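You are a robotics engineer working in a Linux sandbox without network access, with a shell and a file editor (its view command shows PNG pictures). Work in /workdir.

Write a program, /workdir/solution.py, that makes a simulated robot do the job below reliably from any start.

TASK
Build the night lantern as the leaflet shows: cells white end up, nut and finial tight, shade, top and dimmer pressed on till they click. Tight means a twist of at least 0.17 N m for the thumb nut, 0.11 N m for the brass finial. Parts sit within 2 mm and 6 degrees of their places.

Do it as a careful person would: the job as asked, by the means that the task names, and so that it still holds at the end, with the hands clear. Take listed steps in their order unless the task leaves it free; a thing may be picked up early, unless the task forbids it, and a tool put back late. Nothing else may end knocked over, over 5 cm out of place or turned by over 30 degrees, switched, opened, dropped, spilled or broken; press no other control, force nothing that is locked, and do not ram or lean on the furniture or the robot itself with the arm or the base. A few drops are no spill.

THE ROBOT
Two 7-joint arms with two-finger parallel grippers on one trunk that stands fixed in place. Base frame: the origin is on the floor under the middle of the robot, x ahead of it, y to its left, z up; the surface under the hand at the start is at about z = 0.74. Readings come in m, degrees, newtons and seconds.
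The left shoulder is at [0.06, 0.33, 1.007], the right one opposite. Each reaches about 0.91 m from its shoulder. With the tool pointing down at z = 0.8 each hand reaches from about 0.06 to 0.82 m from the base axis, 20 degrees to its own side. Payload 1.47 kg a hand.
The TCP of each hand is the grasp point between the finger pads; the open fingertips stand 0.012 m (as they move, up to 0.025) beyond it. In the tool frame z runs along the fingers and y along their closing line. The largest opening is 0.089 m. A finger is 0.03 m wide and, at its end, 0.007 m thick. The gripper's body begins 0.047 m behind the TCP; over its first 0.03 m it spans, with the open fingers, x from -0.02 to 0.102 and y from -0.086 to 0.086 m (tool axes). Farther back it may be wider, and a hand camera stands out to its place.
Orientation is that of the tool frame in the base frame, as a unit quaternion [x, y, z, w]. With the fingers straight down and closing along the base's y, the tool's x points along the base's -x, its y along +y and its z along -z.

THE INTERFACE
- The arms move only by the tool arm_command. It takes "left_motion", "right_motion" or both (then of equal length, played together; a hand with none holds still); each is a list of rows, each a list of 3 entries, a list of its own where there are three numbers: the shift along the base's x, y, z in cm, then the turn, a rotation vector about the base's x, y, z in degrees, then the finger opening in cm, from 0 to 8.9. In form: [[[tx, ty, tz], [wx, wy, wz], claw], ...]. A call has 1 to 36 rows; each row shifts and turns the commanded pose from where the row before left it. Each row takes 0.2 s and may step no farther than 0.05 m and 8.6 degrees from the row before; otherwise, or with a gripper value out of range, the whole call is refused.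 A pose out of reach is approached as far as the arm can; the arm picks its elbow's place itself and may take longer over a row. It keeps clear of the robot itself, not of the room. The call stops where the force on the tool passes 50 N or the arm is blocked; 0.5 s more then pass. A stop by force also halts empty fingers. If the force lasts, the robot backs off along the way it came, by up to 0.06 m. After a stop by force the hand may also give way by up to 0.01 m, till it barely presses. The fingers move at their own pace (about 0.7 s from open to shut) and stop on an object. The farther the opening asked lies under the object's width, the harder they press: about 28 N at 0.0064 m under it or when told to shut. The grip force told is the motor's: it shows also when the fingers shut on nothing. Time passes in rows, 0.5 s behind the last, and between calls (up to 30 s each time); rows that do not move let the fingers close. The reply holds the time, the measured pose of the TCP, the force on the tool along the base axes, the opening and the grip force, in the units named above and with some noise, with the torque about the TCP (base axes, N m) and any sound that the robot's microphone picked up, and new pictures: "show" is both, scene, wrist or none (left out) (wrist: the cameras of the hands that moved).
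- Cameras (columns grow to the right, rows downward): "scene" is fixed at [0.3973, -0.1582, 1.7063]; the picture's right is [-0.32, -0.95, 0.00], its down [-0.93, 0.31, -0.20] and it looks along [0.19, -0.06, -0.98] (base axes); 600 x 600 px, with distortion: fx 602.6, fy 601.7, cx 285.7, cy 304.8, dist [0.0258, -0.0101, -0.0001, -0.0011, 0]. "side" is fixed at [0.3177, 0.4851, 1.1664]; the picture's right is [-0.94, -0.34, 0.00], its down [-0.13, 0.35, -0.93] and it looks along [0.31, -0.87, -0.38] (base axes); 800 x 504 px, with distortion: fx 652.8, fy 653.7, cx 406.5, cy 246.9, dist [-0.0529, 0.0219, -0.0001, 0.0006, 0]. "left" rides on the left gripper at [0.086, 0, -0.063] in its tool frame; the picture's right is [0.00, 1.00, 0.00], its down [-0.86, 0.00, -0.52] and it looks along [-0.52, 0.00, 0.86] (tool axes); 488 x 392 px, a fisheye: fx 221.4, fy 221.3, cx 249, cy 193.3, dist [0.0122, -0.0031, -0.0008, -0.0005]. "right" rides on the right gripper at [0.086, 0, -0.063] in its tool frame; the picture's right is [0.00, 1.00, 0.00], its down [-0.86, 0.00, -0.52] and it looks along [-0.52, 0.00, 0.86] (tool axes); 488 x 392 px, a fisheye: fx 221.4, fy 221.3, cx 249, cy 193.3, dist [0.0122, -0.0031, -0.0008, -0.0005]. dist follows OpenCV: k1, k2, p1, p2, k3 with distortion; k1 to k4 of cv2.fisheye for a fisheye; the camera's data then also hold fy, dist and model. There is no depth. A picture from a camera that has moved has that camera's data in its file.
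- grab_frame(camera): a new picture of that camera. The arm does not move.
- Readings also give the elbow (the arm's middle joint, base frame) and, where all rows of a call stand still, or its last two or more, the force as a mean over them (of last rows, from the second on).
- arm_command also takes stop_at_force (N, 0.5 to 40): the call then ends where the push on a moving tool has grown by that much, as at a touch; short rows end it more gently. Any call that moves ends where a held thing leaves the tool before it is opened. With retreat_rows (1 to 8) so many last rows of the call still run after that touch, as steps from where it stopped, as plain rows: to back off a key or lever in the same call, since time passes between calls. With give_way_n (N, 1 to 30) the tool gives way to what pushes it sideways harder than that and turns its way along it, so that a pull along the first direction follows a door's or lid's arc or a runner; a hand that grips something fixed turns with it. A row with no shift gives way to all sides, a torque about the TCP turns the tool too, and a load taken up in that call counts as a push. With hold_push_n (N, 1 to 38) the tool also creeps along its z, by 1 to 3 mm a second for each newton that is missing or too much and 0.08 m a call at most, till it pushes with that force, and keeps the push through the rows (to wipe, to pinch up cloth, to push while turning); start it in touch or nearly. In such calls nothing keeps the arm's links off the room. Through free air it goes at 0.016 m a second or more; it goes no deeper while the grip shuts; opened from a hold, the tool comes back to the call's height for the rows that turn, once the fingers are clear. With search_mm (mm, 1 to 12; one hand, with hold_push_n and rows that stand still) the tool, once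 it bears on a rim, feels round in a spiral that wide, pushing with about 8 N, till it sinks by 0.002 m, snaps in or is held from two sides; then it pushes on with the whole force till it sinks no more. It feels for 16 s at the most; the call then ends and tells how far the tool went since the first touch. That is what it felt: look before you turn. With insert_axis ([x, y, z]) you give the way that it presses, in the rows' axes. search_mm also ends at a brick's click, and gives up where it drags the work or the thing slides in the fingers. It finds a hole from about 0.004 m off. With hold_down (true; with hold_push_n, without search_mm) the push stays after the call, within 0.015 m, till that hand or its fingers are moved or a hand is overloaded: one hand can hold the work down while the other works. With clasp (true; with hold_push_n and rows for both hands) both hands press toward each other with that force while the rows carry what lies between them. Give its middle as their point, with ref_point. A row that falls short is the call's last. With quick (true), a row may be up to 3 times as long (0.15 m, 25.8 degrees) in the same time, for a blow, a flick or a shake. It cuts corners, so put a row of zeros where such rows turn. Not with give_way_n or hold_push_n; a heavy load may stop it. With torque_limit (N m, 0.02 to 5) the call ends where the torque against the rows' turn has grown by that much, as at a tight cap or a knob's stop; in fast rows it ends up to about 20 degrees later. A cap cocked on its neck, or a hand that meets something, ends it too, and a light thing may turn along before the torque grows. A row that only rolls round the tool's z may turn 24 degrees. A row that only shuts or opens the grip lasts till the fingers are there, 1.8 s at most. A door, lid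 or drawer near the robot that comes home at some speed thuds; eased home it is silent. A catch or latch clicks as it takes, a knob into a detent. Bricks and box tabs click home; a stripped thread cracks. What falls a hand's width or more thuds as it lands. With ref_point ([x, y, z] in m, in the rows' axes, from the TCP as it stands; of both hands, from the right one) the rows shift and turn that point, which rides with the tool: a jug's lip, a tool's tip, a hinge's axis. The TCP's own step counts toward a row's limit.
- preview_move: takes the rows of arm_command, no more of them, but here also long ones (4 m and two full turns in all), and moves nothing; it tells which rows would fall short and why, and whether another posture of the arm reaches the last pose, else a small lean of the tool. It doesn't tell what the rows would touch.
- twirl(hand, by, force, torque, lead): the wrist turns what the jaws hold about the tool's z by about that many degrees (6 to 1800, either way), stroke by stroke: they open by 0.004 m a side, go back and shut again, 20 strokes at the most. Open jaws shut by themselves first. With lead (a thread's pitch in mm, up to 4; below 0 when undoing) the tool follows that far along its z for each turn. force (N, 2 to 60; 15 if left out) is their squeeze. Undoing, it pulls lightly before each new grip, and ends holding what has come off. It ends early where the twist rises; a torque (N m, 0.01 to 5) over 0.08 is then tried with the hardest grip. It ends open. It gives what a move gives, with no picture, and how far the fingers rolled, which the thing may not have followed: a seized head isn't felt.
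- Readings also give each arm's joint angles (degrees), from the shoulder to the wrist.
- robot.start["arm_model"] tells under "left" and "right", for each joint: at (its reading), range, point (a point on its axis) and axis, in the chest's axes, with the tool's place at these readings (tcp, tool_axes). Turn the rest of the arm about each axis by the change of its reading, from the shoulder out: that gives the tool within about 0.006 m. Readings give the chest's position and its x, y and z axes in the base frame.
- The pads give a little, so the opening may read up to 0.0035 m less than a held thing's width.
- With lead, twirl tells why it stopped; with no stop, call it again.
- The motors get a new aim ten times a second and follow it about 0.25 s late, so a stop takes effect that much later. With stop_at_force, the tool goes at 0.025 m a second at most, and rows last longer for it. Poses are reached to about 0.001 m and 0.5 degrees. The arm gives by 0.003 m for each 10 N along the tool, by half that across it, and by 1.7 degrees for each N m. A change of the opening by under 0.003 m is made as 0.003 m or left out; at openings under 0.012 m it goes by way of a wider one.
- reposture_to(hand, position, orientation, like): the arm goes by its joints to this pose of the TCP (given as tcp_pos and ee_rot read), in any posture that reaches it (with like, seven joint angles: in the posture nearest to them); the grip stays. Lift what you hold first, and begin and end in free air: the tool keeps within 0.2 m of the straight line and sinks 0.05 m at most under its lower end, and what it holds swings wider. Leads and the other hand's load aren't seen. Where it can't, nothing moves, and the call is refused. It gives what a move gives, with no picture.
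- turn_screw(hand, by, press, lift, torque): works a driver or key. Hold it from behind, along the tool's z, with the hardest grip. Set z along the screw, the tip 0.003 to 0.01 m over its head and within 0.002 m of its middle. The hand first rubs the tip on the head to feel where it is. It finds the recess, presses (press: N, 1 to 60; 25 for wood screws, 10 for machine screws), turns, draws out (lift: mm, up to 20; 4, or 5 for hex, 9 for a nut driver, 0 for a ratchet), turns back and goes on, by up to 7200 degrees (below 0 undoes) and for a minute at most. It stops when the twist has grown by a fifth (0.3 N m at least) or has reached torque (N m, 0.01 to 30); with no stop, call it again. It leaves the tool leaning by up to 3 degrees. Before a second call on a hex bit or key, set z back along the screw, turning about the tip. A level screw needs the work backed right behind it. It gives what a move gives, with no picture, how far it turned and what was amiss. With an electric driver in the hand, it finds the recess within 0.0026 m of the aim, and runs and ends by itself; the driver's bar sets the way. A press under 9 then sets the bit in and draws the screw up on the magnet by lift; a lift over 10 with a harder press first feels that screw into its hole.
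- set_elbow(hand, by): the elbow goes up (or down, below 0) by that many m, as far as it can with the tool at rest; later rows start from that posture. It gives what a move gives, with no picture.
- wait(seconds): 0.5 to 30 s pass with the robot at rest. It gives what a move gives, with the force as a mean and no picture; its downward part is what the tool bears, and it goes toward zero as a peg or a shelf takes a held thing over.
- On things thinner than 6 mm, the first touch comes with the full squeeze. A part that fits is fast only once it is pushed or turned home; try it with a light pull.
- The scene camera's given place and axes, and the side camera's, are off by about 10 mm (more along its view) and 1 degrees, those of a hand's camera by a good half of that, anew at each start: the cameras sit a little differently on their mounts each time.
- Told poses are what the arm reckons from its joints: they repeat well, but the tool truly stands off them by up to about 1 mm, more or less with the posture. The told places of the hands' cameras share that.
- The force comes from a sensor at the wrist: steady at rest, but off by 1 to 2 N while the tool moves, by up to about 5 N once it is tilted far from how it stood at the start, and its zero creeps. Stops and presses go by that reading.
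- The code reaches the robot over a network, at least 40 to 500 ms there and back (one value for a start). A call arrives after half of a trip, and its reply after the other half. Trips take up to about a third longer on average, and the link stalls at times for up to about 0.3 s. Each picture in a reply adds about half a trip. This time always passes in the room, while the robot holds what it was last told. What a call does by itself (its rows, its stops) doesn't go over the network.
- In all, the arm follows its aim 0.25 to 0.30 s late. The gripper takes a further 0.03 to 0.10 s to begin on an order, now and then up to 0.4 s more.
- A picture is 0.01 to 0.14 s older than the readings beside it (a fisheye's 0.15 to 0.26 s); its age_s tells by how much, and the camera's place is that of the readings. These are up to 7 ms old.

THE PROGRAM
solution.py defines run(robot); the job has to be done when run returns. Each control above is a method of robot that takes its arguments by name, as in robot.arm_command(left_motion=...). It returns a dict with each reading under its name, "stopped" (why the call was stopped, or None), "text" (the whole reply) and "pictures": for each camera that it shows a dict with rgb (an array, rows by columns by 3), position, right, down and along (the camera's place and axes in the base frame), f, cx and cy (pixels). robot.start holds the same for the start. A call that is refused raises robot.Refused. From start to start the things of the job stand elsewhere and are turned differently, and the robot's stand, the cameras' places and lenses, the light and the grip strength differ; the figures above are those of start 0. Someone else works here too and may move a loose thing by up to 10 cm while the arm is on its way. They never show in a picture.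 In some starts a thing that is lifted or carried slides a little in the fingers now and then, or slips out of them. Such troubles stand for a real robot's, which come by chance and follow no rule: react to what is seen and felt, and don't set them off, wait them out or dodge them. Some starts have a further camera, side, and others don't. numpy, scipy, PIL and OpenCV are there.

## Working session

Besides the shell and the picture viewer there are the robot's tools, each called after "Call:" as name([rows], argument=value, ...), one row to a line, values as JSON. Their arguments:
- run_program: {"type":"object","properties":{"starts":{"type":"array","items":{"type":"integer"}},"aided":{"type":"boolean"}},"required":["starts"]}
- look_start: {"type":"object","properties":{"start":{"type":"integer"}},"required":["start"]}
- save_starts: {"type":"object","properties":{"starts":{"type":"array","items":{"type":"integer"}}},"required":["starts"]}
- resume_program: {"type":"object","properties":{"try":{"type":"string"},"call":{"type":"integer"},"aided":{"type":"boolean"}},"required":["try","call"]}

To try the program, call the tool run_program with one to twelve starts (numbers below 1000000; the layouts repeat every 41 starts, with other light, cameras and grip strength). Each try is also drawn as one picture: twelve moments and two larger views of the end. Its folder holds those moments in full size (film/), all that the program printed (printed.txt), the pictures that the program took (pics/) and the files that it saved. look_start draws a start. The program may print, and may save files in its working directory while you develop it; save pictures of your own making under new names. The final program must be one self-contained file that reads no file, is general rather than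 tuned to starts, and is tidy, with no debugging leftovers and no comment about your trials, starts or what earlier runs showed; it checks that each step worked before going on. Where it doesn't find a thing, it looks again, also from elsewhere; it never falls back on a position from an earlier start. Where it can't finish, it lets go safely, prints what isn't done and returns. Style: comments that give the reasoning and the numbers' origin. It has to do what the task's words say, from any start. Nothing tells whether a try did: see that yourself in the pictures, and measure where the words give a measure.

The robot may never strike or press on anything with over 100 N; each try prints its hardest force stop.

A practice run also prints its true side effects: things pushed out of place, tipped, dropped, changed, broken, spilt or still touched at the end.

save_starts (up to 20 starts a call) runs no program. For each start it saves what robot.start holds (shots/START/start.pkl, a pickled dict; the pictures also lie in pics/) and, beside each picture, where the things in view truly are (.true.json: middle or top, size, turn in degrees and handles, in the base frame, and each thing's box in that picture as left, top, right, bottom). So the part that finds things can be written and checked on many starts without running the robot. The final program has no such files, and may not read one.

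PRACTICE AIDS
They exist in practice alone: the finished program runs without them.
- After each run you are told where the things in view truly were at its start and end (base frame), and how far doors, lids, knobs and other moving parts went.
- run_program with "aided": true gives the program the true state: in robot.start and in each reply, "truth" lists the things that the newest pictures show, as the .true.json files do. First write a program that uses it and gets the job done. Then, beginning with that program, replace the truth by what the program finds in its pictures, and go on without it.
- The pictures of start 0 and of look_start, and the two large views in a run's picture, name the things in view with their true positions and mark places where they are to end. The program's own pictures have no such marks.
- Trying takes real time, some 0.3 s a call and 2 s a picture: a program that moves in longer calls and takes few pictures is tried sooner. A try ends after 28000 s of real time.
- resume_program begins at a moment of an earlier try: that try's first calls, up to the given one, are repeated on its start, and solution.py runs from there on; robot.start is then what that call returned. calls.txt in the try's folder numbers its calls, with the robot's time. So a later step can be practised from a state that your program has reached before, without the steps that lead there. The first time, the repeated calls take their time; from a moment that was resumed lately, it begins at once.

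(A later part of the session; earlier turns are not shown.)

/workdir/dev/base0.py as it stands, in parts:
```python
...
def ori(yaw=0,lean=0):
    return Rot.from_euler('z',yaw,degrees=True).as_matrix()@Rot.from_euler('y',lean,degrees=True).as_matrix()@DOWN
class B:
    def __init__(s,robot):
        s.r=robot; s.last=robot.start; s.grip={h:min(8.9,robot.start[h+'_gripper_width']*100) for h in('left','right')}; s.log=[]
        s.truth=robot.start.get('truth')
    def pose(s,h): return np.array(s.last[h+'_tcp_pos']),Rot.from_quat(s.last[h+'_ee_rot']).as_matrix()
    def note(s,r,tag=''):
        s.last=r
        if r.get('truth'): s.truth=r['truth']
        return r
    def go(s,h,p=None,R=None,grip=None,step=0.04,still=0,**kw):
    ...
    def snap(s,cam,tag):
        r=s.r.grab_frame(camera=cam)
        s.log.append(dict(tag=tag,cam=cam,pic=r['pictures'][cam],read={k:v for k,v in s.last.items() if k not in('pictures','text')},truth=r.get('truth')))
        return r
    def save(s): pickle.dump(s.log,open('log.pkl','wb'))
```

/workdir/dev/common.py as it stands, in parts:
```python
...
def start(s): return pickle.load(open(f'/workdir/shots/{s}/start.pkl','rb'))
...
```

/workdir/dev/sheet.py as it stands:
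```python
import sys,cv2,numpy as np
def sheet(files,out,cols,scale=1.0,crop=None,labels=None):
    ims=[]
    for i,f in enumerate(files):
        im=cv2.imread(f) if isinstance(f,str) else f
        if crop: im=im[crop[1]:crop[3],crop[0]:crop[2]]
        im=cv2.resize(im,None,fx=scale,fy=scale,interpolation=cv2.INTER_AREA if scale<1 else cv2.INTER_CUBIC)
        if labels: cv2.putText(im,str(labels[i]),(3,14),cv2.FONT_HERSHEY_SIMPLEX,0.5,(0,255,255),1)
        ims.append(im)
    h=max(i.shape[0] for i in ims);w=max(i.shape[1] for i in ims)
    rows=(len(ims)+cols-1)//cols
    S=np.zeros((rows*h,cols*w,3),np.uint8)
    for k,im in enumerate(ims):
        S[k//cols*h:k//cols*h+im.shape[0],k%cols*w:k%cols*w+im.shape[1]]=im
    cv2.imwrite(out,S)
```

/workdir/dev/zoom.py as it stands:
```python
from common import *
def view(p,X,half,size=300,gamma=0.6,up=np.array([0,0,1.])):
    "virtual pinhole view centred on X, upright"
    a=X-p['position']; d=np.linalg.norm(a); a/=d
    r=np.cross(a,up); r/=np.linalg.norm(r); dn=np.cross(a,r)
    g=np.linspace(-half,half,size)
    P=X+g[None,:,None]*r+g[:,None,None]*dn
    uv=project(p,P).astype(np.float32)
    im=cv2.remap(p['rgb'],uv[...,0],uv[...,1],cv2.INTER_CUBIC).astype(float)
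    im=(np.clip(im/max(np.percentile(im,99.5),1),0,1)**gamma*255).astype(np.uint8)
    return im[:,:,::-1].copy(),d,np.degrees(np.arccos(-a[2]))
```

View /workdir/view/a.png

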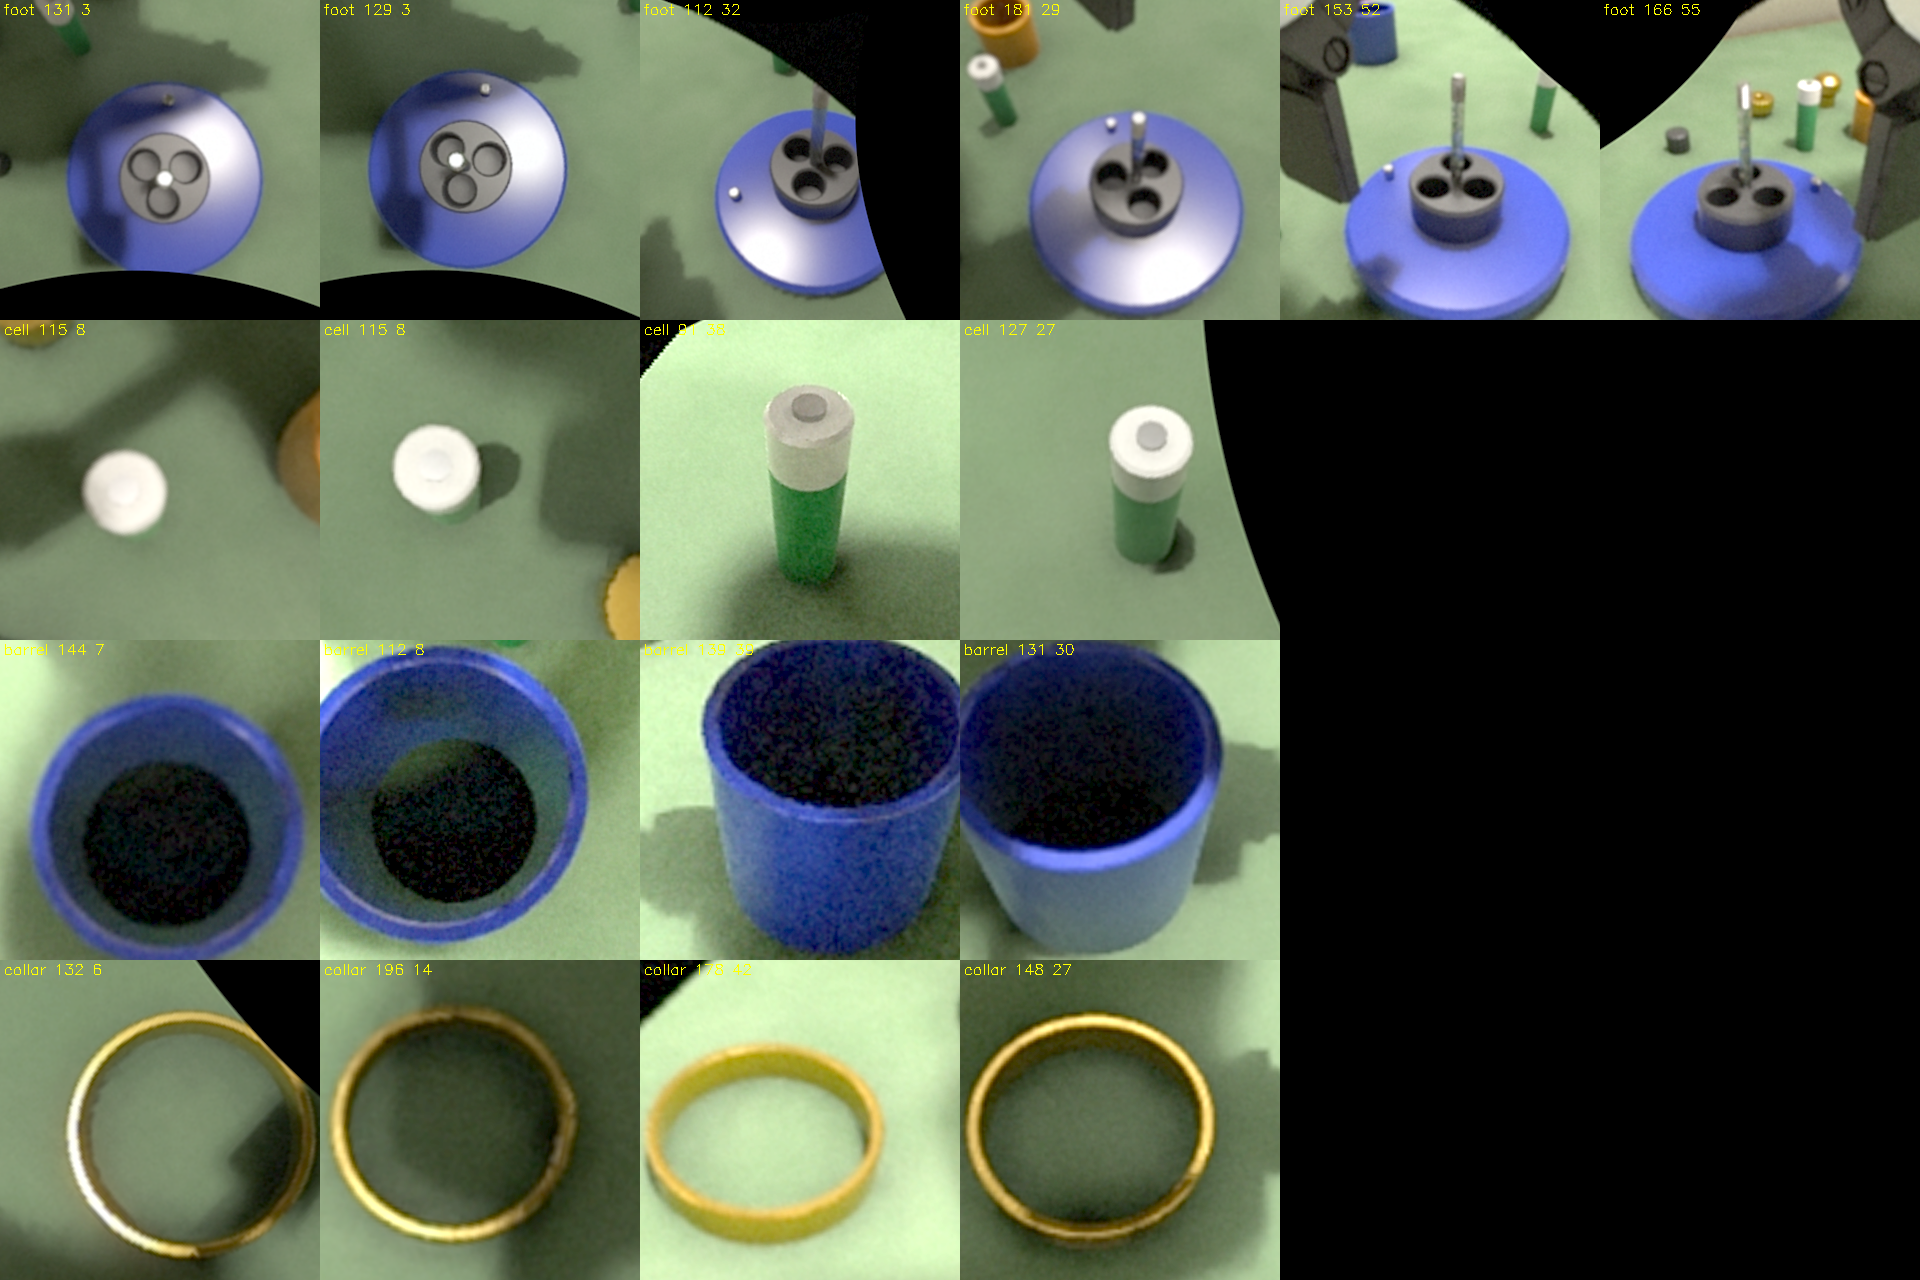

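View /workdir/view/b.png

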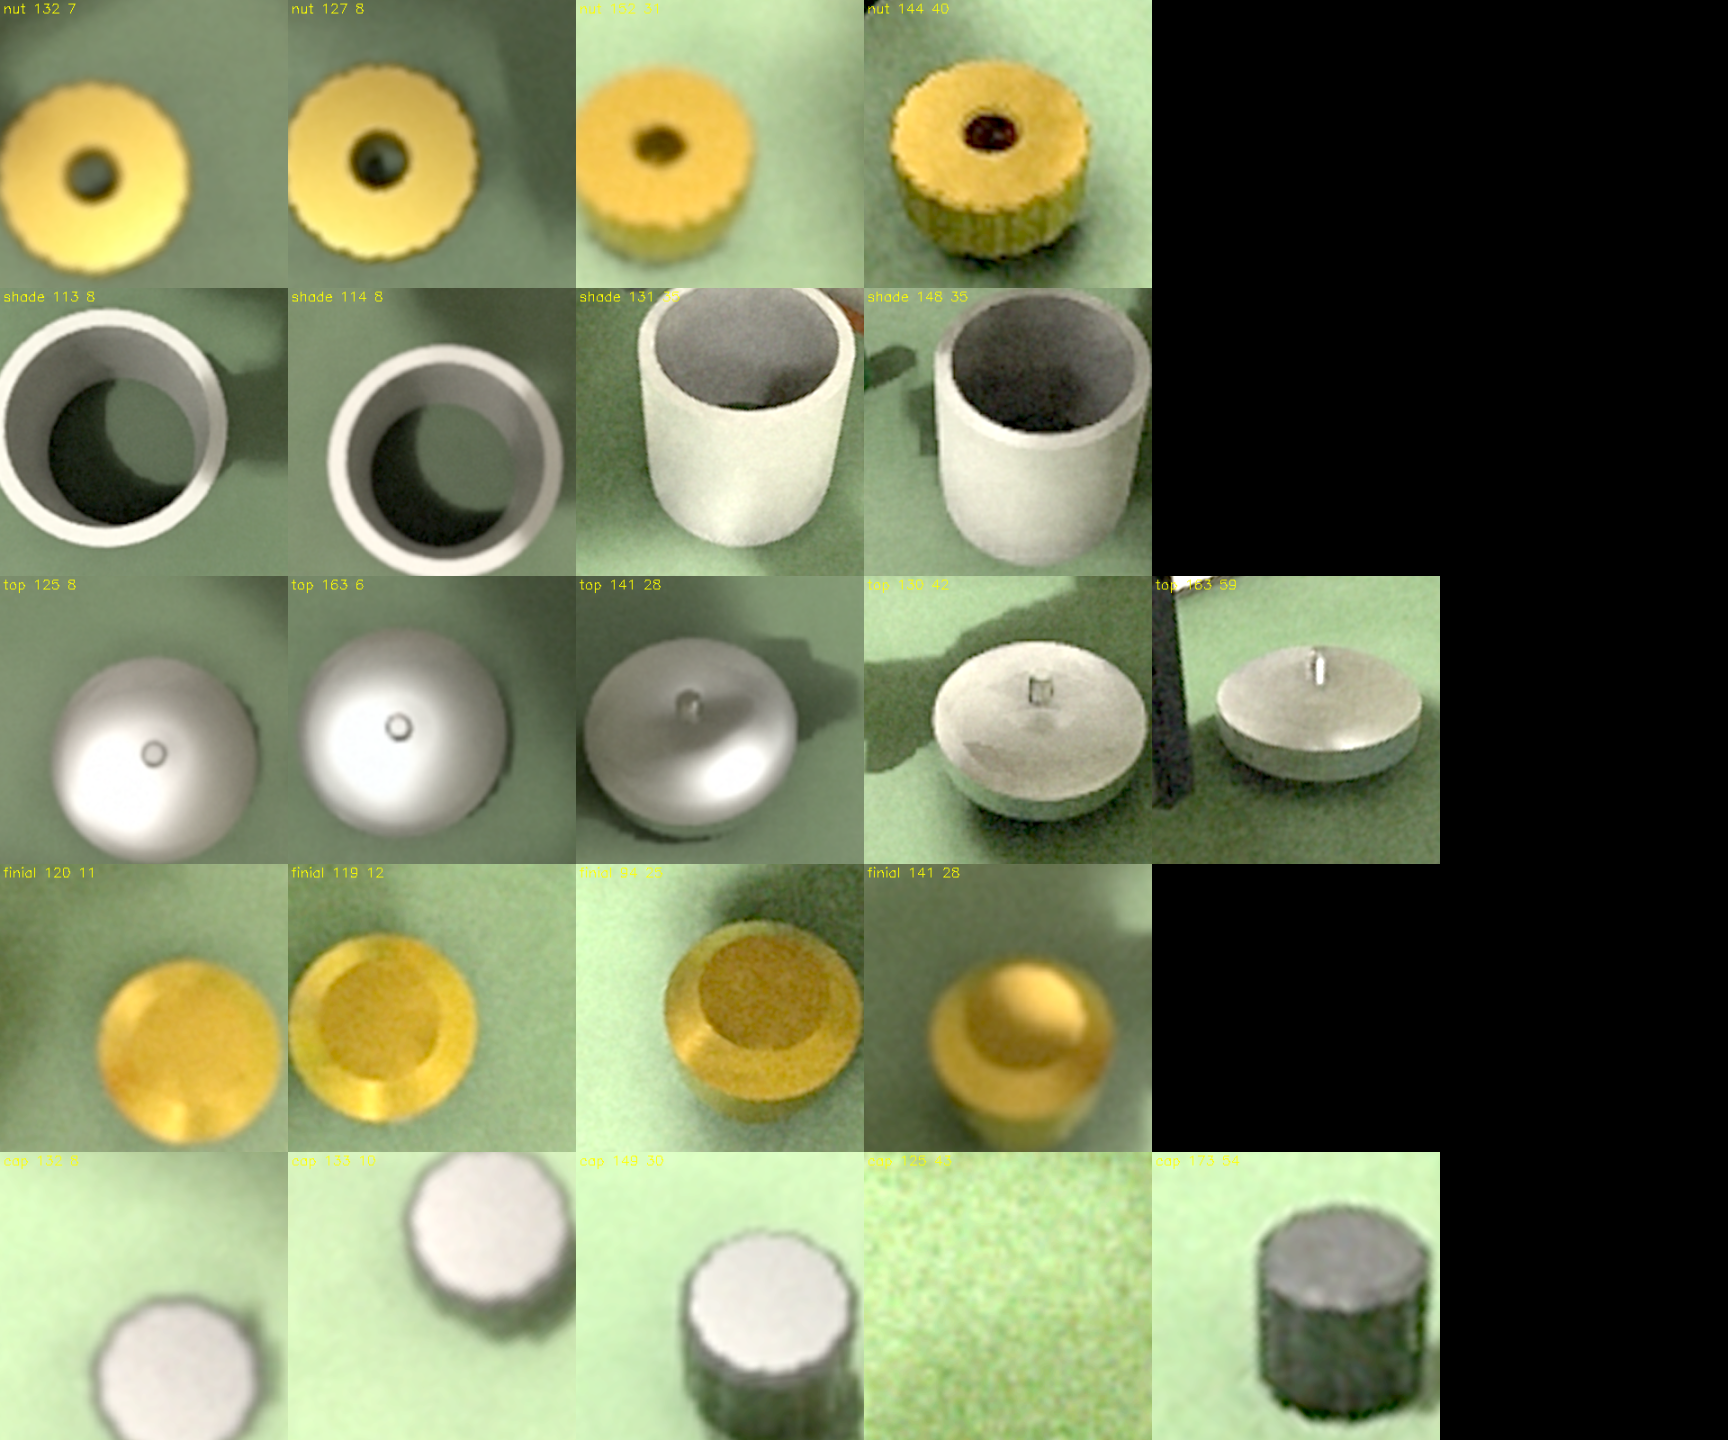

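```bash
cd /workdir; cat >> dev/base0.py <<'E'
def tip(w): return 0.012+np.sqrt(0.055**2-(0.035465-(0.0889-w)/2)**2)-0.04204
def lastyaw(R):
    a=np.degrees(np.arctan2(-R[1,0],-R[0,0])); return a+360 if a<-40 else a
E
cat dev/base0.py > solution.py; cat >> solution.py <<'E'
def run(robot):
    b=B(robot)
    T=robot.start['truth']
    h='right'
    S=np.array([0.5,0.05,0.97])
    b.go(h,[0.55,-0.2,0.97],ori(90))
    RL=np.array([[0,0,1.],[-1,0,0],[0,-1,0]]).T
    r=b.note(robot.reposture_to(hand='left',position=list(S+[0,0.01,-0.086]),orientation=list(Rot.from_matrix(RL).as_quat())))
    print(r['text'])
    done=set()
    for t in T:
        n=t['name']
        if n in('anchor winch','foremast','deck crane') or n in done: continue
        done.add(n)
        x,y,_=t['centre']; top=t['foot_top_z'][1]; w=t['size'][0]
        zt=max(0.7425,top-0.012)
        if 'foot' in n: w=0.046; zt=0.762
        if 'top' in n: zt=0.7435
        if 'finial' in n: zt=0.752
        if 'nut' in n: zt=0.748
        if 'cap' in n: zt=0.747
        z=zt+tip(w)
        b.go(h,[x,y,0.90],ori(90),grip=min(8.9,w*100+2.4))
        b.snap(h,n+' above')
        t2=min([u for u in b.log[-1]['truth'] if u['name']==n],key=lambda u:np.hypot(u['centre'][0]-x,u['centre'][1]-y))
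        if np.hypot(t2['centre'][0]-x,t2['centre'][1]-y)>0.002:
            x,y,_=t2['centre']; b.go(h,[x,y,0.90])
        b.go(h,[x,y,z+0.02]); b.go(h,[x,y,z],stop_at_force=5)
        r=b.go(h,grip=w*100-0.4,still=1)
        print(n,w,r['right_gripper_width'],r['right_grasp_force'],r['right_contact_force'])
        b.snap(h,n+' grip')
        b.go(h,[x,y,0.97]); r=b.note(robot.wait(seconds=1)); print('  weight',r['right_contact_force'],r['right_gripper_width'])
        mid=(top-0.74)/2 if 'foot' not in n else 0.02
        P=S+[0,-0.02-(0.03 if 'foot' in n else 0),z-0.74-mid]
        b.go(h,P+[0,-0.1,0]); b.go(h,P,still=1); b.snap('left',n+' side'); b.snap(h,n+' held')
        b.go(h,P+[0,0,0.03 if 'foot' not in n else 0.0],ori(90,30),still=1); b.snap('left',n+' under')
        b.go(h,P+[0,-0.1,0],ori(90))
        b.go(h,[x,y,0.97]); b.go(h,[x,y,z+0.01]); b.go(h,[x,y,z-0.001],stop_at_force=5)
        b.go(h,grip=min(8.9,w*100+2.0),still=1); b.go(h,[x,y,0.90])
    b.save()
E
```

```text
(no output)
```

Call:
run_program(starts=[16], aided=true)

```text
start 16: the program ran to its end; ended at 306 s after 222 calls; force stops 4, the hardest at 58 N; side effects: none; picture: runs/005_start16/film.png
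truly, at the start (base frame, m): lantern foot middle [0.458, -0.243, 0.783], turned 81.0 degrees; green cell middle [0.372, 0.01, 0.765], turned 98.0 degrees; green cell middle [0.415, -0.138, 0.765], turned -58.0 degrees; green cell middle [0.462, -0.108, 0.765], turned -73.0 degrees; battery barrel middle [0.657, -0.078, 0.766], turned -101.0 degrees; brass collar middle [0.351, 0.092, 0.746], turned 169.0 degrees; light plate middle [0.547, 0.017, 0.747], turned -106.0 degrees; amber filter middle [0.7, -0.158, 0.757], turned 10.0 degrees; thumb nut middle [0.576, -0.194, 0.748], turned -147.0 degrees; lantern shade middle [0.343, -0.341, 0.766], turned 12.0 degrees; lantern top middle [0.555, -0.086, 0.753], turned 154.0 degrees; brass finial middle [0.681, -0.329, 0.754], turned 2.0 degrees; dimmer cap middle [0.641, -0.252, 0.747], turned -23.0 degrees; foremast middle [0.575, 0.165, 0.771], turned -90.0 degrees; anchor winch middle [0.475, 0.165, 0.747], turned -90.0 degrees; deck crane middle [0.475, 0.25, 0.755], turned -90.0 degrees
truly, at the end (base frame, m): lantern foot middle [0.457, -0.246, 0.783], turned 78.0 degrees; green cell middle [0.373, 0.008, 0.765], turned 98.0 degrees; green cell middle [0.415, -0.138, 0.765], turned -58.0 degrees; green cell middle [0.462, -0.108, 0.765], turned -73.0 degrees; battery barrel middle [0.657, -0.078, 0.766], turned -101.0 degrees; brass collar middle [0.351, 0.092, 0.746], turned 169.0 degrees; light plate middle [0.547, 0.015, 0.747], turned -105.0 degrees; amber filter middle [0.7, -0.159, 0.757], turned 10.0 degrees; thumb nut middle [0.576, -0.195, 0.748], turned -148.0 degrees; lantern shade middle [0.343, -0.342, 0.766], turned 11.0 degrees; lantern top middle [0.556, -0.086, 0.753], turned 153.0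 degrees; brass finial middle [0.681, -0.329, 0.754], turned 3.0 degrees; dimmer cap middle [0.64, -0.253, 0.747], turned -23.0 degrees; anchor winch middle [0.475, 0.165, 0.747], turned -90.0 degrees; foremast middle [0.575, 0.165, 0.771], turned -90.0 degrees; deck crane middle [0.475, 0.25, 0.755], turned -90.0 degrees
[-0.2, -0.6, 0.1]
  weight [-0.4, -0.1, 0.0] 0.0524
STOP stopped in row 1 (right hand): the force on the tool changed by as much as was asked; the commanded pose now lies on the row's line, as far along as the tool got
STOP stopped in row 9 (left hand): the force on the tool passed its limit at 58 N (the readings are from after the stop) (hand on the other arm); the commanded pose is now the measured one
STOP stopped in row 4 (right hand): the force on the tool passed its limit at 53 N (the readings are from after the stop) (hand on the other arm); the commanded pose is now the measured one
STOP stopped in row 1 (right hand): the force on the tool changed by as much as was asked (hand on the other arm); the commanded pose now lies on the row's line, as far along as the tool got
brass collar 0.06 0.058 4.0 [8.5, -0.6, 3.8]
STOP stopped in row 3 (right hand): the force on the tool passed its limit at 50 N (the readings are from after the stop) (hand on the other arm); the commanded pose is now the measured one
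  weight [-0.2, -0.3, 0.3] 0.0595
STOP stopped in row 5 (left hand): the force on the tool passed its limit at 58 N (the readings are from after the stop) (hand on the other arm); the commanded pose is now the measured one
STOP stopped in row 1 (right hand): the force on the tool changed by as much as was asked (hand on the other arm); the commanded pose now lies on the row's line, as far along as the tool got
light plate 0.054 0.0515 16.0 [0.2, -0.4, 0.4]
  weight [-0.4, -0.3, 0.1] 0.0515
amber filter 0.038 0.0369 16.7 [-0.2, -0.1, 0.1]
  weight [0.1, 0.0, 0.3] 0.0369
thumb nut 0.025 0.0245 18.5 [0.3, 0.0, 0.1]
  weight [0.0, -0.2, 0.0] 0.0245
STOP stopped in row 1 (right hand): the force on the tool changed by as much as was asked; the commanded pose now lies on the row's line, as far along as the tool got
lantern shade 0.054 0.0496 0.0 [-0.2, -0.2, 0.0]
  weight [0.1, -0.6, 0.2] 0.0496
lantern top 0.05 0.0493 18.4 [-0.1, -0.4, 0.1]
  weight [0.0, 0.0, 0.0] 0.0493
STOP stopped in row 1 (right hand): the force on the tool changed by as much as was asked; the commanded pose now lies on the row's line, as far along as the tool got
brass finial 0.025 0.0248 18.7 [0.0, -0.1, 0.4]
  weight [0.0, -0.5, 0.1] 0.0248
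dimmer cap 0.017 0.0167 16.3 [-0.2, -0.3, 0.4]
  weight [0.2, -0.3, 0.3] 0.0167
STOP stopped in row 1 (right hand): the force on the tool changed by as much as was asked; the commanded pose now lies on the row's line, as far along as the tool got
```

```bash
cd /workdir; head -c 2600 runs/005_start16/printed.txt | tail -c 1900; python3 -c "
import sys;sys.path.insert(0,'dev')
from common import *
L=pickle.load(open(f'runs/005_start16/log.pkl','rb'))
for l in L:
    if 'grip' in l['tag']: print(l['tag'],l['read']['right_tcp_pos'])
def br(im): return (np.clip(im/255.,0,1)**0.6*255).astype(np.uint8)[:,:,::-1].copy()
S=[l for l in L if l['cam']=='left']
sheet([br(l['pic']['rgb']) for l in S],'view/a.png',6,1.0,crop=(90,0,410,240),labels=[l['tag'] for l in S])
"
```

```text
0.0001, 1.0, 0.0], [0.0001, 0.0, 1.0]]
lantern foot 0.046 0.0453 16.8 [-0.5, -0.6, 0.5]
  weight [-0.5, -0.5, -8.6] 0.045
STOP stopped in row 5 (right hand): the arm was blocked (forearm on something outside); the commanded pose is now the measured one
STOP stopped in row 1 (right hand): the arm was blocked; the commanded pose is now the measured one
green cell 0.014 0.0143 17.5 [0.3, -0.4, 0.1]
  weight [-0.2, -0.3, 0.1] 0.0143
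battery barrel 0.054 0.0524 16.2 [-0.2, -0.6, 0.1]
  weight [-0.4, -0.1, 0.0] 0.0524
STOP stopped in row 1 (right hand): the force on the tool changed by as much as was asked; the commanded pose now lies on the row's line, as far along as the tool got
STOP stopped in row 9 (left hand): the force on the tool passed its limit at 58 N (the readings are from after the stop) (hand on the other arm); the commanded pose is now the measured one
STOP stopped in row 4 (right hand): the force on the tool passed its limit at 53 N (the readings are from after the stop) (hand on the other arm); the commanded pose is now the measured one
STOP stopped in row 1 (right hand): the force on the tool changed by as much as was asked (hand on the other arm); the commanded pose now lies on the row's line, as far along as the tool got
brass collar 0.06 0.058 4.0 [8.5, -0.6, 3.8]
STOP stopped in row 3 (right hand): the force on the tool passed its limit at 50 N (the readings are from after the stop) (hand on the other arm); the commanded pose is now the measured one
  weight [-0.2, -0.3, 0.3] 0.0595
STOP stopped in row 5 (left hand): the force on the tool passed its limit at 58 N (the readings are from after the stop) (hand on the other arm); the commanded pose is now the measured one
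STOP stopped in row 1 (right hand): the force on the tool changed by as much as was asked (hand on the other arm); the commanded pose now lies on the row's line, as far along as the tool lantern foot grip [0.4577, -0.2427, 0.7848]
green cell grip [0.3707, 0.0118, 0.8034]
battery barrel grip [0.6573, -0.0773, 0.8026]
brass collar grip [0.3882, 0.0867, 0.8372]
light plate grip [0.5468, 0.0172, 0.7646]
amber filter grip [0.6992, -0.159, 0.786]
thumb nut grip [0.5762, -0.1939, 0.7731]
lantern shade grip [0.3431, -0.3416, 0.802]
lantern top grip [0.5549, -0.0858, 0.766]
brass finial grip [0.6809, -0.3285, 0.7761]
dimmer cap grip [0.6412, -0.2505, 0.7727]
```

View /workdir/view/a.png

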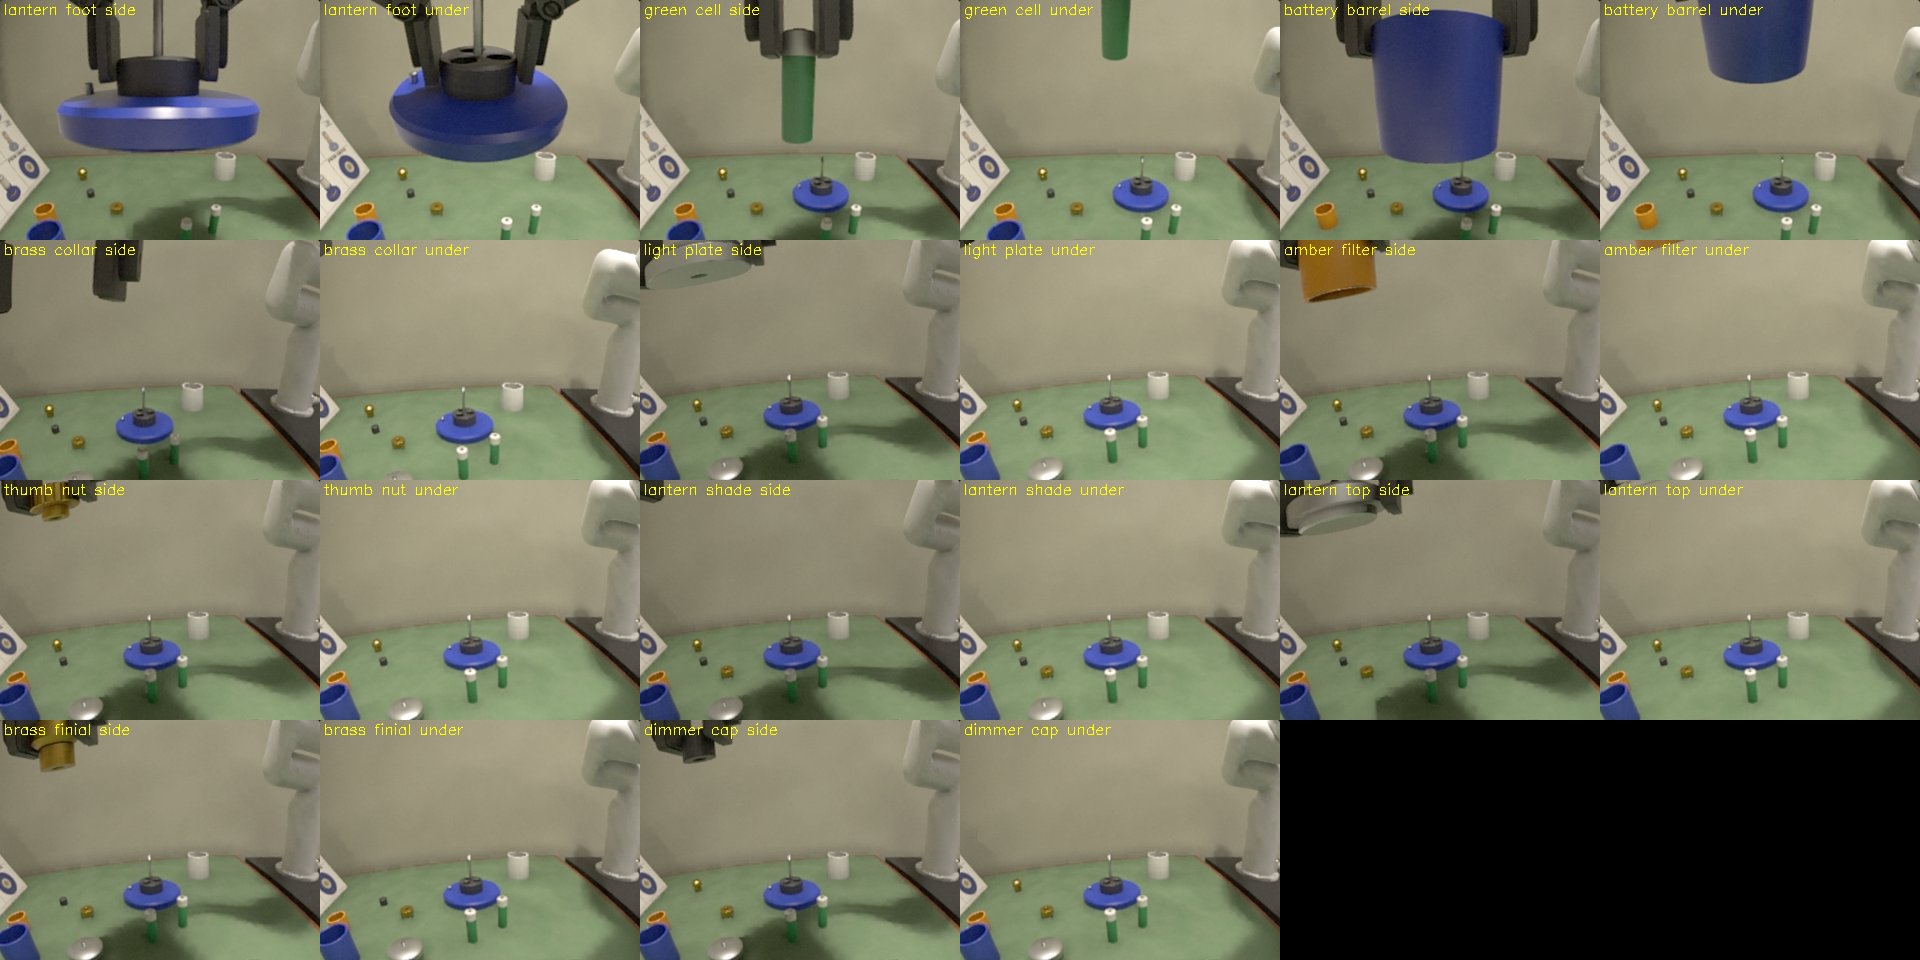

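```bash
cd /workdir; python3 - <<'E'
s=open('dev/base0.py').read()
s=s.replace("s.last=r\n","s.last=r; s.reads.append({k:v for k,v in r.items() if k not in('pictures','truth')})\n").replace("s.log=[]","s.log=[]; s.reads=[]").replace("pickle.dump(s.log,open('log.pkl','wb'))","pickle.dump(s.log,open('log.pkl','wb')); pickle.dump(s.reads,open('reads.pkl','wb'))")
open('dev/base0.py','w').write(s)
E
cat dev/base0.py > solution.py; cat >> solution.py <<'E'
def run(robot):
    b=B(robot)
    T=robot.start['truth']
    h='right'
    S=np.array([0.52,0.0,0.97])
    b.go(h,[0.55,-0.2,0.97],ori(90))
    RL=np.array([[0,0,1.],[-1,0,0],[0,-1,0]]).T
    away=S+[0,0.25,-0.05]; near=S+[0,0.01,-0.086]
    r=b.note(robot.reposture_to(hand='left',position=list(away),orientation=list(Rot.from_matrix(RL).as_quat())))
    for t in T:
        n=t['name']
        if n in('anchor winch','foremast','deck crane','lantern foot','green cell','battery barrel'): continue
        x,y,_=t['centre']; top=t['foot_top_z'][1]; w=t['size'][0]
        zt=max(0.7425,top-0.012)
        if 'top' in n: zt=0.7465
        if 'plate' in n: zt=0.744
        if 'collar' in n: zt=0.746
        if 'finial' in n: zt=0.756
        if 'nut' in n: zt=0.750
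        if 'cap' in n: zt=0.748
        if 'shade' in n: w=0.048
        z=zt+tip(w)
        b.go(h,[x,y,0.90],ori(90),grip=min(8.9,w*100+2.4))
        b.go(h,[x,y,z+0.02]); b.go(h,[x,y,z],stop_at_force=5)
        r=b.go(h,grip=w*100-0.4,still=1)
        print(n,w,r['right_gripper_width'],r['right_grasp_force'],r['right_contact_force'])
        b.go(h,[x,y,0.97])
        mid=(top-0.74)/2
        P=S+[0,-0.01,z-0.74-mid-0.008]
        b.go(h,P); b.go('left',near,still=1); b.snap('left',n+' side'); b.snap(h,n+' held')
        b.go(h,P+[0,-0.0,0.0],ori(90,-30),still=1); b.snap('left',n+' under')
        b.go('left',away)
        b.go(h,P,ori(90))
        b.go(h,[x,y,0.97]); b.go(h,[x,y,z+0.01]); b.go(h,[x,y,z-0.001],stop_at_force=5)
        b.go(h,grip=min(8.9,w*100+2.0),still=1); b.go(h,[x,y,0.90])
    b.save()
E
```

```text
(no output)
```

Call:
run_program(starts=[16], aided=true)

```text
start 16: the program ran to its end; ended at 240 s after 146 calls; force stops 0; side effects: none; picture: runs/006_start16/film.png
truly, at the start (base frame, m): lantern foot middle [0.458, -0.243, 0.783], turned 81.0 degrees; green cell middle [0.372, 0.01, 0.765], turned 98.0 degrees; green cell middle [0.415, -0.138, 0.765], turned -58.0 degrees; green cell middle [0.462, -0.108, 0.765], turned -73.0 degrees; battery barrel middle [0.657, -0.078, 0.766], turned -101.0 degrees; brass collar middle [0.351, 0.092, 0.746], turned 169.0 degrees; light plate middle [0.547, 0.017, 0.747], turned -106.0 degrees; amber filter middle [0.7, -0.158, 0.757], turned 10.0 degrees; thumb nut middle [0.576, -0.194, 0.748], turned -147.0 degrees; lantern shade middle [0.343, -0.341, 0.766], turned 12.0 degrees; lantern top middle [0.555, -0.086, 0.753], turned 154.0 degrees; brass finial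 middle [0.681, -0.329, 0.754], turned 2.0 degrees; dimmer cap middle [0.641, -0.252, 0.747], turned -23.0 degrees; foremast middle [0.575, 0.165, 0.771], turned -90.0 degrees; anchor winch middle [0.475, 0.165, 0.747], turned -90.0 degrees; deck crane middle [0.475, 0.25, 0.755], turned -90.0 degrees
truly, at the end (base frame, m): lantern foot middle [0.458, -0.243, 0.783], turned 81.0 degrees; green cell middle [0.372, 0.01, 0.765], turned 98.0 degrees; green cell middle [0.415, -0.138, 0.765], turned -58.0 degrees; green cell middle [0.462, -0.108, 0.765], turned -73.0 degrees; battery barrel middle [0.657, -0.078, 0.766], turned -101.0 degrees; brass collar middle [0.351, 0.091, 0.746], turned 169.0 degrees; light plate middle [0.547, 0.017, 0.747], turned -105.0 degrees; amber filter middle [0.7, -0.158, 0.757], turned 10.0 degrees; thumb nut middle [0.576, -0.194, 0.748], turned -148.0 degrees; lantern shade middle [0.344, -0.341, 0.766], turned 11.0 degrees; lantern top middle [0.555, -0.086, 0.753], turned 153.0 degrees; brass finial middle [0.681, -0.329, 0.754], turned 2.0 degrees; dimmer cap middle [0.641, -0.252, 0.747], turned -23.0 degrees; deck crane middle [0.475, 0.25, 0.755], turned -90.0 degrees; crane tower middle [0.475, 0.33, 0.755], turned -90.0 degrees; foremast middle [0.575, 0.165, 0.771], turned -90.0 degrees
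brass collar 0.06 0.0589 16.8 [-0.1, -0.5, 0.1]
light plate 0.054 0.0515 16.4 [-0.2, -0.2, 0.2]
amber filter 0.038 0.0369 18.4 [-0.3, -0.2, 0.6]
thumb nut 0.025 0.0245 18.6 [-0.3, -0.1, 0.4]
STOP stopped in row 1 (right hand): the force on the tool changed by as much as was asked; the commanded pose now lies on the row's line, as far along as the tool got
lantern shade 0.048 0.0477 17.2 [-0.1, -0.1, 0.0]
STOP stopped in row 5 (right hand): the arm was blocked (forearm on something outside); the commanded pose is now the measured one
STOP stopped in row 1 (right hand): the force on the tool changed by as much as was asked; the commanded pose now lies on the row's line, as far along as the tool got
lantern top 0.05 0.0493 18.6 [0.0, -0.1, 2.3]
STOP stopped in row 1 (right hand): the force on the tool changed by as much as was asked; the commanded pose now lies on the row's line, as far along as the tool got
STOP stopped in row 6 (right hand): the arm was blocked (forearm on something outside); the commanded pose is now the measured one
STOP stopped in row 4 (right hand): the arm was blocked (forearm on something outside); the commanded pose is now the measured one
STOP stopped in row 3 (right hand): the arm was blocked (forearm on something outside); the commanded pose is now the measured one
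brass finial 0.025 0.0205 0.1 [-0.3, -0.3, 0.1]
STOP stopped in row 3 (right hand): the arm was blocked (forearm on something outside); the commanded pose is now the measured one
STOP stopped in row 2 (right hand): the arm was blocked (forearm on something outside); the commanded pose is now the measured one
dimmer cap 0.017 0.0167 16.7 [0.0, -0.2, 0.3]
```

```bash
cd /workdir; cat > dev/kin.py <<'E'
from common import *
class Kin:
    def __init__(s,st,h):
        m=st['arm_model'][h]; s.at=np.array(m['at']); s.P=np.array(m['point'])+st['chest position']; s.A=np.array(m['axis']); s.A/=np.linalg.norm(s.A,axis=1)[:,None]
        s.tcp=np.array(m['tcp'])+st['chest position']; s.ax=np.array(m['tool_axes']).T
    def fk(s,q):
        R=np.eye(3);t=np.zeros(3);P=[];A=[];F=[]
        for i in range(7):
            p=R@s.P[i]+t;a=R@s.A[i];P.append(p);A.append(a)
            r=Rot.from_rotvec(a*np.radians(q[i]-s.at[i])).as_matrix()
            R=r@R;t=r@(t-p)+p;F.append((R,t))
        return np.array(P),np.array(A),R@s.tcp+t,R@s.ax,F
def swivel(P):
    u=P[4]-P[0];u/=np.linalg.norm(u);e=P[3]-P[0];e-=u*(e@u)
    up=np.array([0,0,1.])-u*u[2];up/=np.linalg.norm(up);left=np.cross(up,u)
    return np.degrees(np.arctan2(e@left,e@up))
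E
python3 -c "
import sys;sys.path.insert(0,'dev')
from kin import *
from zoom import view
np.set_printoptions(precision=3,suppress=True,linewidth=200)
K=Kin(start(16),'right')
Rs=pickle.load(open(f'runs/006_start16/reads.pkl','rb'))
for i,r in enumerate(Rs):
    P,A,t,R,F=K.fk(r['right_joint angles'])
    if i%7==0 or r['stopped']: print(i,np.array(r['right_tcp_pos']),'sw %.0f'%swivel(P),np.array(r['right_joint angles']).round(),P[3],(t-r['right_tcp_pos']).round(4),(r['stopped'] or '')[30:60])
L=pickle.load(open(f'runs/006_start16/log.pkl','rb'))
def br(im): return (np.clip(im/255.,0,1)**0.6*255).astype(np.uint8)[:,:,::-1].copy()
S=[l for l in L if l['cam']=='left']
sheet([br(l['pic']['rgb']) for l in S],'view/a.png',6,1.5,crop=(140,0,350,190),labels=[l['tag'] for l in S])
"
```

```text
0 [ 0.55  -0.199  0.97 ] sw -14 [-43.  14.  63. 107. -14.  67. 115.] [ 0.162 -0.361  1.285] [ 0.001 -0.001  0.   ] 
7 [ 0.52  -0.01   0.983] sw -18 [ -3.  23.  47.  92. -17.  72. 136.] [ 0.209 -0.301  1.263] [-0.    -0.    -0.001] 
14 [0.352 0.092 0.766] sw -21 [ 16.  34.  41. 117. -34.  41. 169.] [ 0.239 -0.242  1.228] [-0. -0. -0.] 
21 [0.547 0.017 0.969] sw -23 [  4.  32.  44.  82. -22.  75. 138.] [ 0.245 -0.282  1.235] [ 0. -0. -0.] 
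28 [0.547 0.016 0.775] sw -25 [  5.  45.  37.  95. -33.  52. 146.] [ 0.294 -0.277  1.183] [ 0.    -0.001  0.   ] 
35 [ 0.7   -0.158  0.786] sw -27 [ -7.  55.  34.  72. -32.  61. 121.] [ 0.327 -0.332  1.138] [ 0.  0. -0.] 
42 [ 0.7   -0.157  0.97 ] sw -28 [ -4.  47.  37.  55. -26.  85. 116.] [ 0.304 -0.314  1.177] [ 0.    -0.     0.001] 
49 [ 0.576 -0.195  0.775] sw -20 [-20.  35.  37. 112. -30.  44. 125.] [ 0.26  -0.368  1.224] [ 0.    -0.001 -0.   ] 
56 [ 0.52  -0.01   0.989] sw -20 [ -6.  24.  51.  92. -19.  73. 137.] [ 0.212 -0.306  1.262] [ 0.001 -0.001  0.   ] 
59 [ 0.576 -0.195  0.774] sw -20 [-21.  35.  38. 112. -31.  43. 125.] [ 0.259 -0.371  1.224] [-0.  0. -0.]  the force on the tool changed
63 [ 0.343 -0.341  0.823] sw 15 [-33. -25.  35. 164.  22.  39.  71.] [ 0.005 -0.259  1.291] [-0. -0. -0.] 
69 [ 0.517 -0.007  1.   ] sw -29 [-44.  27.  81. 111.  -4.  48. 124.] [ 0.195 -0.39   1.265] [ 0.001 -0.001 -0.   ]  the arm was blocked (forearm 
70 [ 0.517 -0.007  1.   ] sw -29 [-44.  27.  81. 111.  -4.  48. 124.] [ 0.195 -0.389  1.265] [0.    0.    0.001] 
74 [ 0.344 -0.341  0.803] sw 13 [-36. -20.  39. 165.  23.  34.  71.] [ 0.027 -0.266  1.296] [ 0. -0.  0.]  the force on the tool changed
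77 [ 0.558 -0.086  0.9  ] sw -24 [-18.  30.  52. 101. -26.  62. 134.] [ 0.237 -0.344  1.246] [ 0.    -0.001 -0.   ] 
84 [ 0.52  -0.011  0.978] sw -26 [-42.  25.  76. 114.   2.  44. 118.] [ 0.194 -0.382  1.268] [-0. -0. -0.] 
89 [ 0.555 -0.086  0.769] sw -26 [-12.  41.  43. 107. -37.  47. 140.] [ 0.283 -0.341  1.204] [ 0.    -0.001  0.   ]  the force on the tool changed
91 [ 0.554 -0.086  0.9  ] sw -23 [-18.  28.  52. 103. -25.  61. 133.] [ 0.232 -0.343  1.249] [ 0. -0. -0.] 
92 [ 0.624 -0.217  0.9  ] sw -20 [-24.  30.  42.  96. -22.  62. 115.] [ 0.239 -0.369  1.242] [-0.     0.001  0.   ]  the arm was blocked (forearm 
93 [ 0.647 -0.253  0.869] sw -18 [-20.  33.  34.  95. -21.  58. 110.] [ 0.253 -0.369  1.23 ] [ 0. -0.  0.]  the arm was blocked (forearm 
94 [ 0.664 -0.277  0.838] sw -14 [-15.  35.  25.  94. -18.  53. 104.] [ 0.267 -0.364  1.218] [ 0.    -0.001 -0.   ]  the arm was blocked (forearm 
98 [ 0.52 -0.01  0.99] sw -12 [  5.  19.  35.  93. -13.  71. 131.] [ 0.191 -0.287  1.271] [ 0.001 -0.001 -0.   ] 
103 [ 0.683 -0.32   0.935] sw -15 [-18.  34.  27.  79. -15.  70.  99.] [ 0.26  -0.371  1.224] [-0.  0. -0.]  the arm was blocked (forearm 
104 [ 0.683 -0.318  0.885] sw -11 [-14.  35.  19.  84. -13.  62.  97.] [ 0.266 -0.362  1.219] [ 0.    -0.001 -0.   ]  the arm was blocked (forearm 
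105 [ 0.684 -0.32   0.885] sw -11 [-14.  35.  19.  84. -13.  62.  97.] [ 0.266 -0.362  1.219] [-0.    -0.001  0.   ] 
112 [ 0.521 -0.011  0.987] sw -10 [ 10.  19.  30.  92. -10.  72. 131.] [ 0.193 -0.281  1.269] [-0.    -0.    -0.001] 
119 [ 0.641 -0.252  0.774] sw -11 [ -8.  38.  18.  99. -16.  45. 108.] [ 0.279 -0.344  1.208] [ 0.    -0.001  0.   ] 
```

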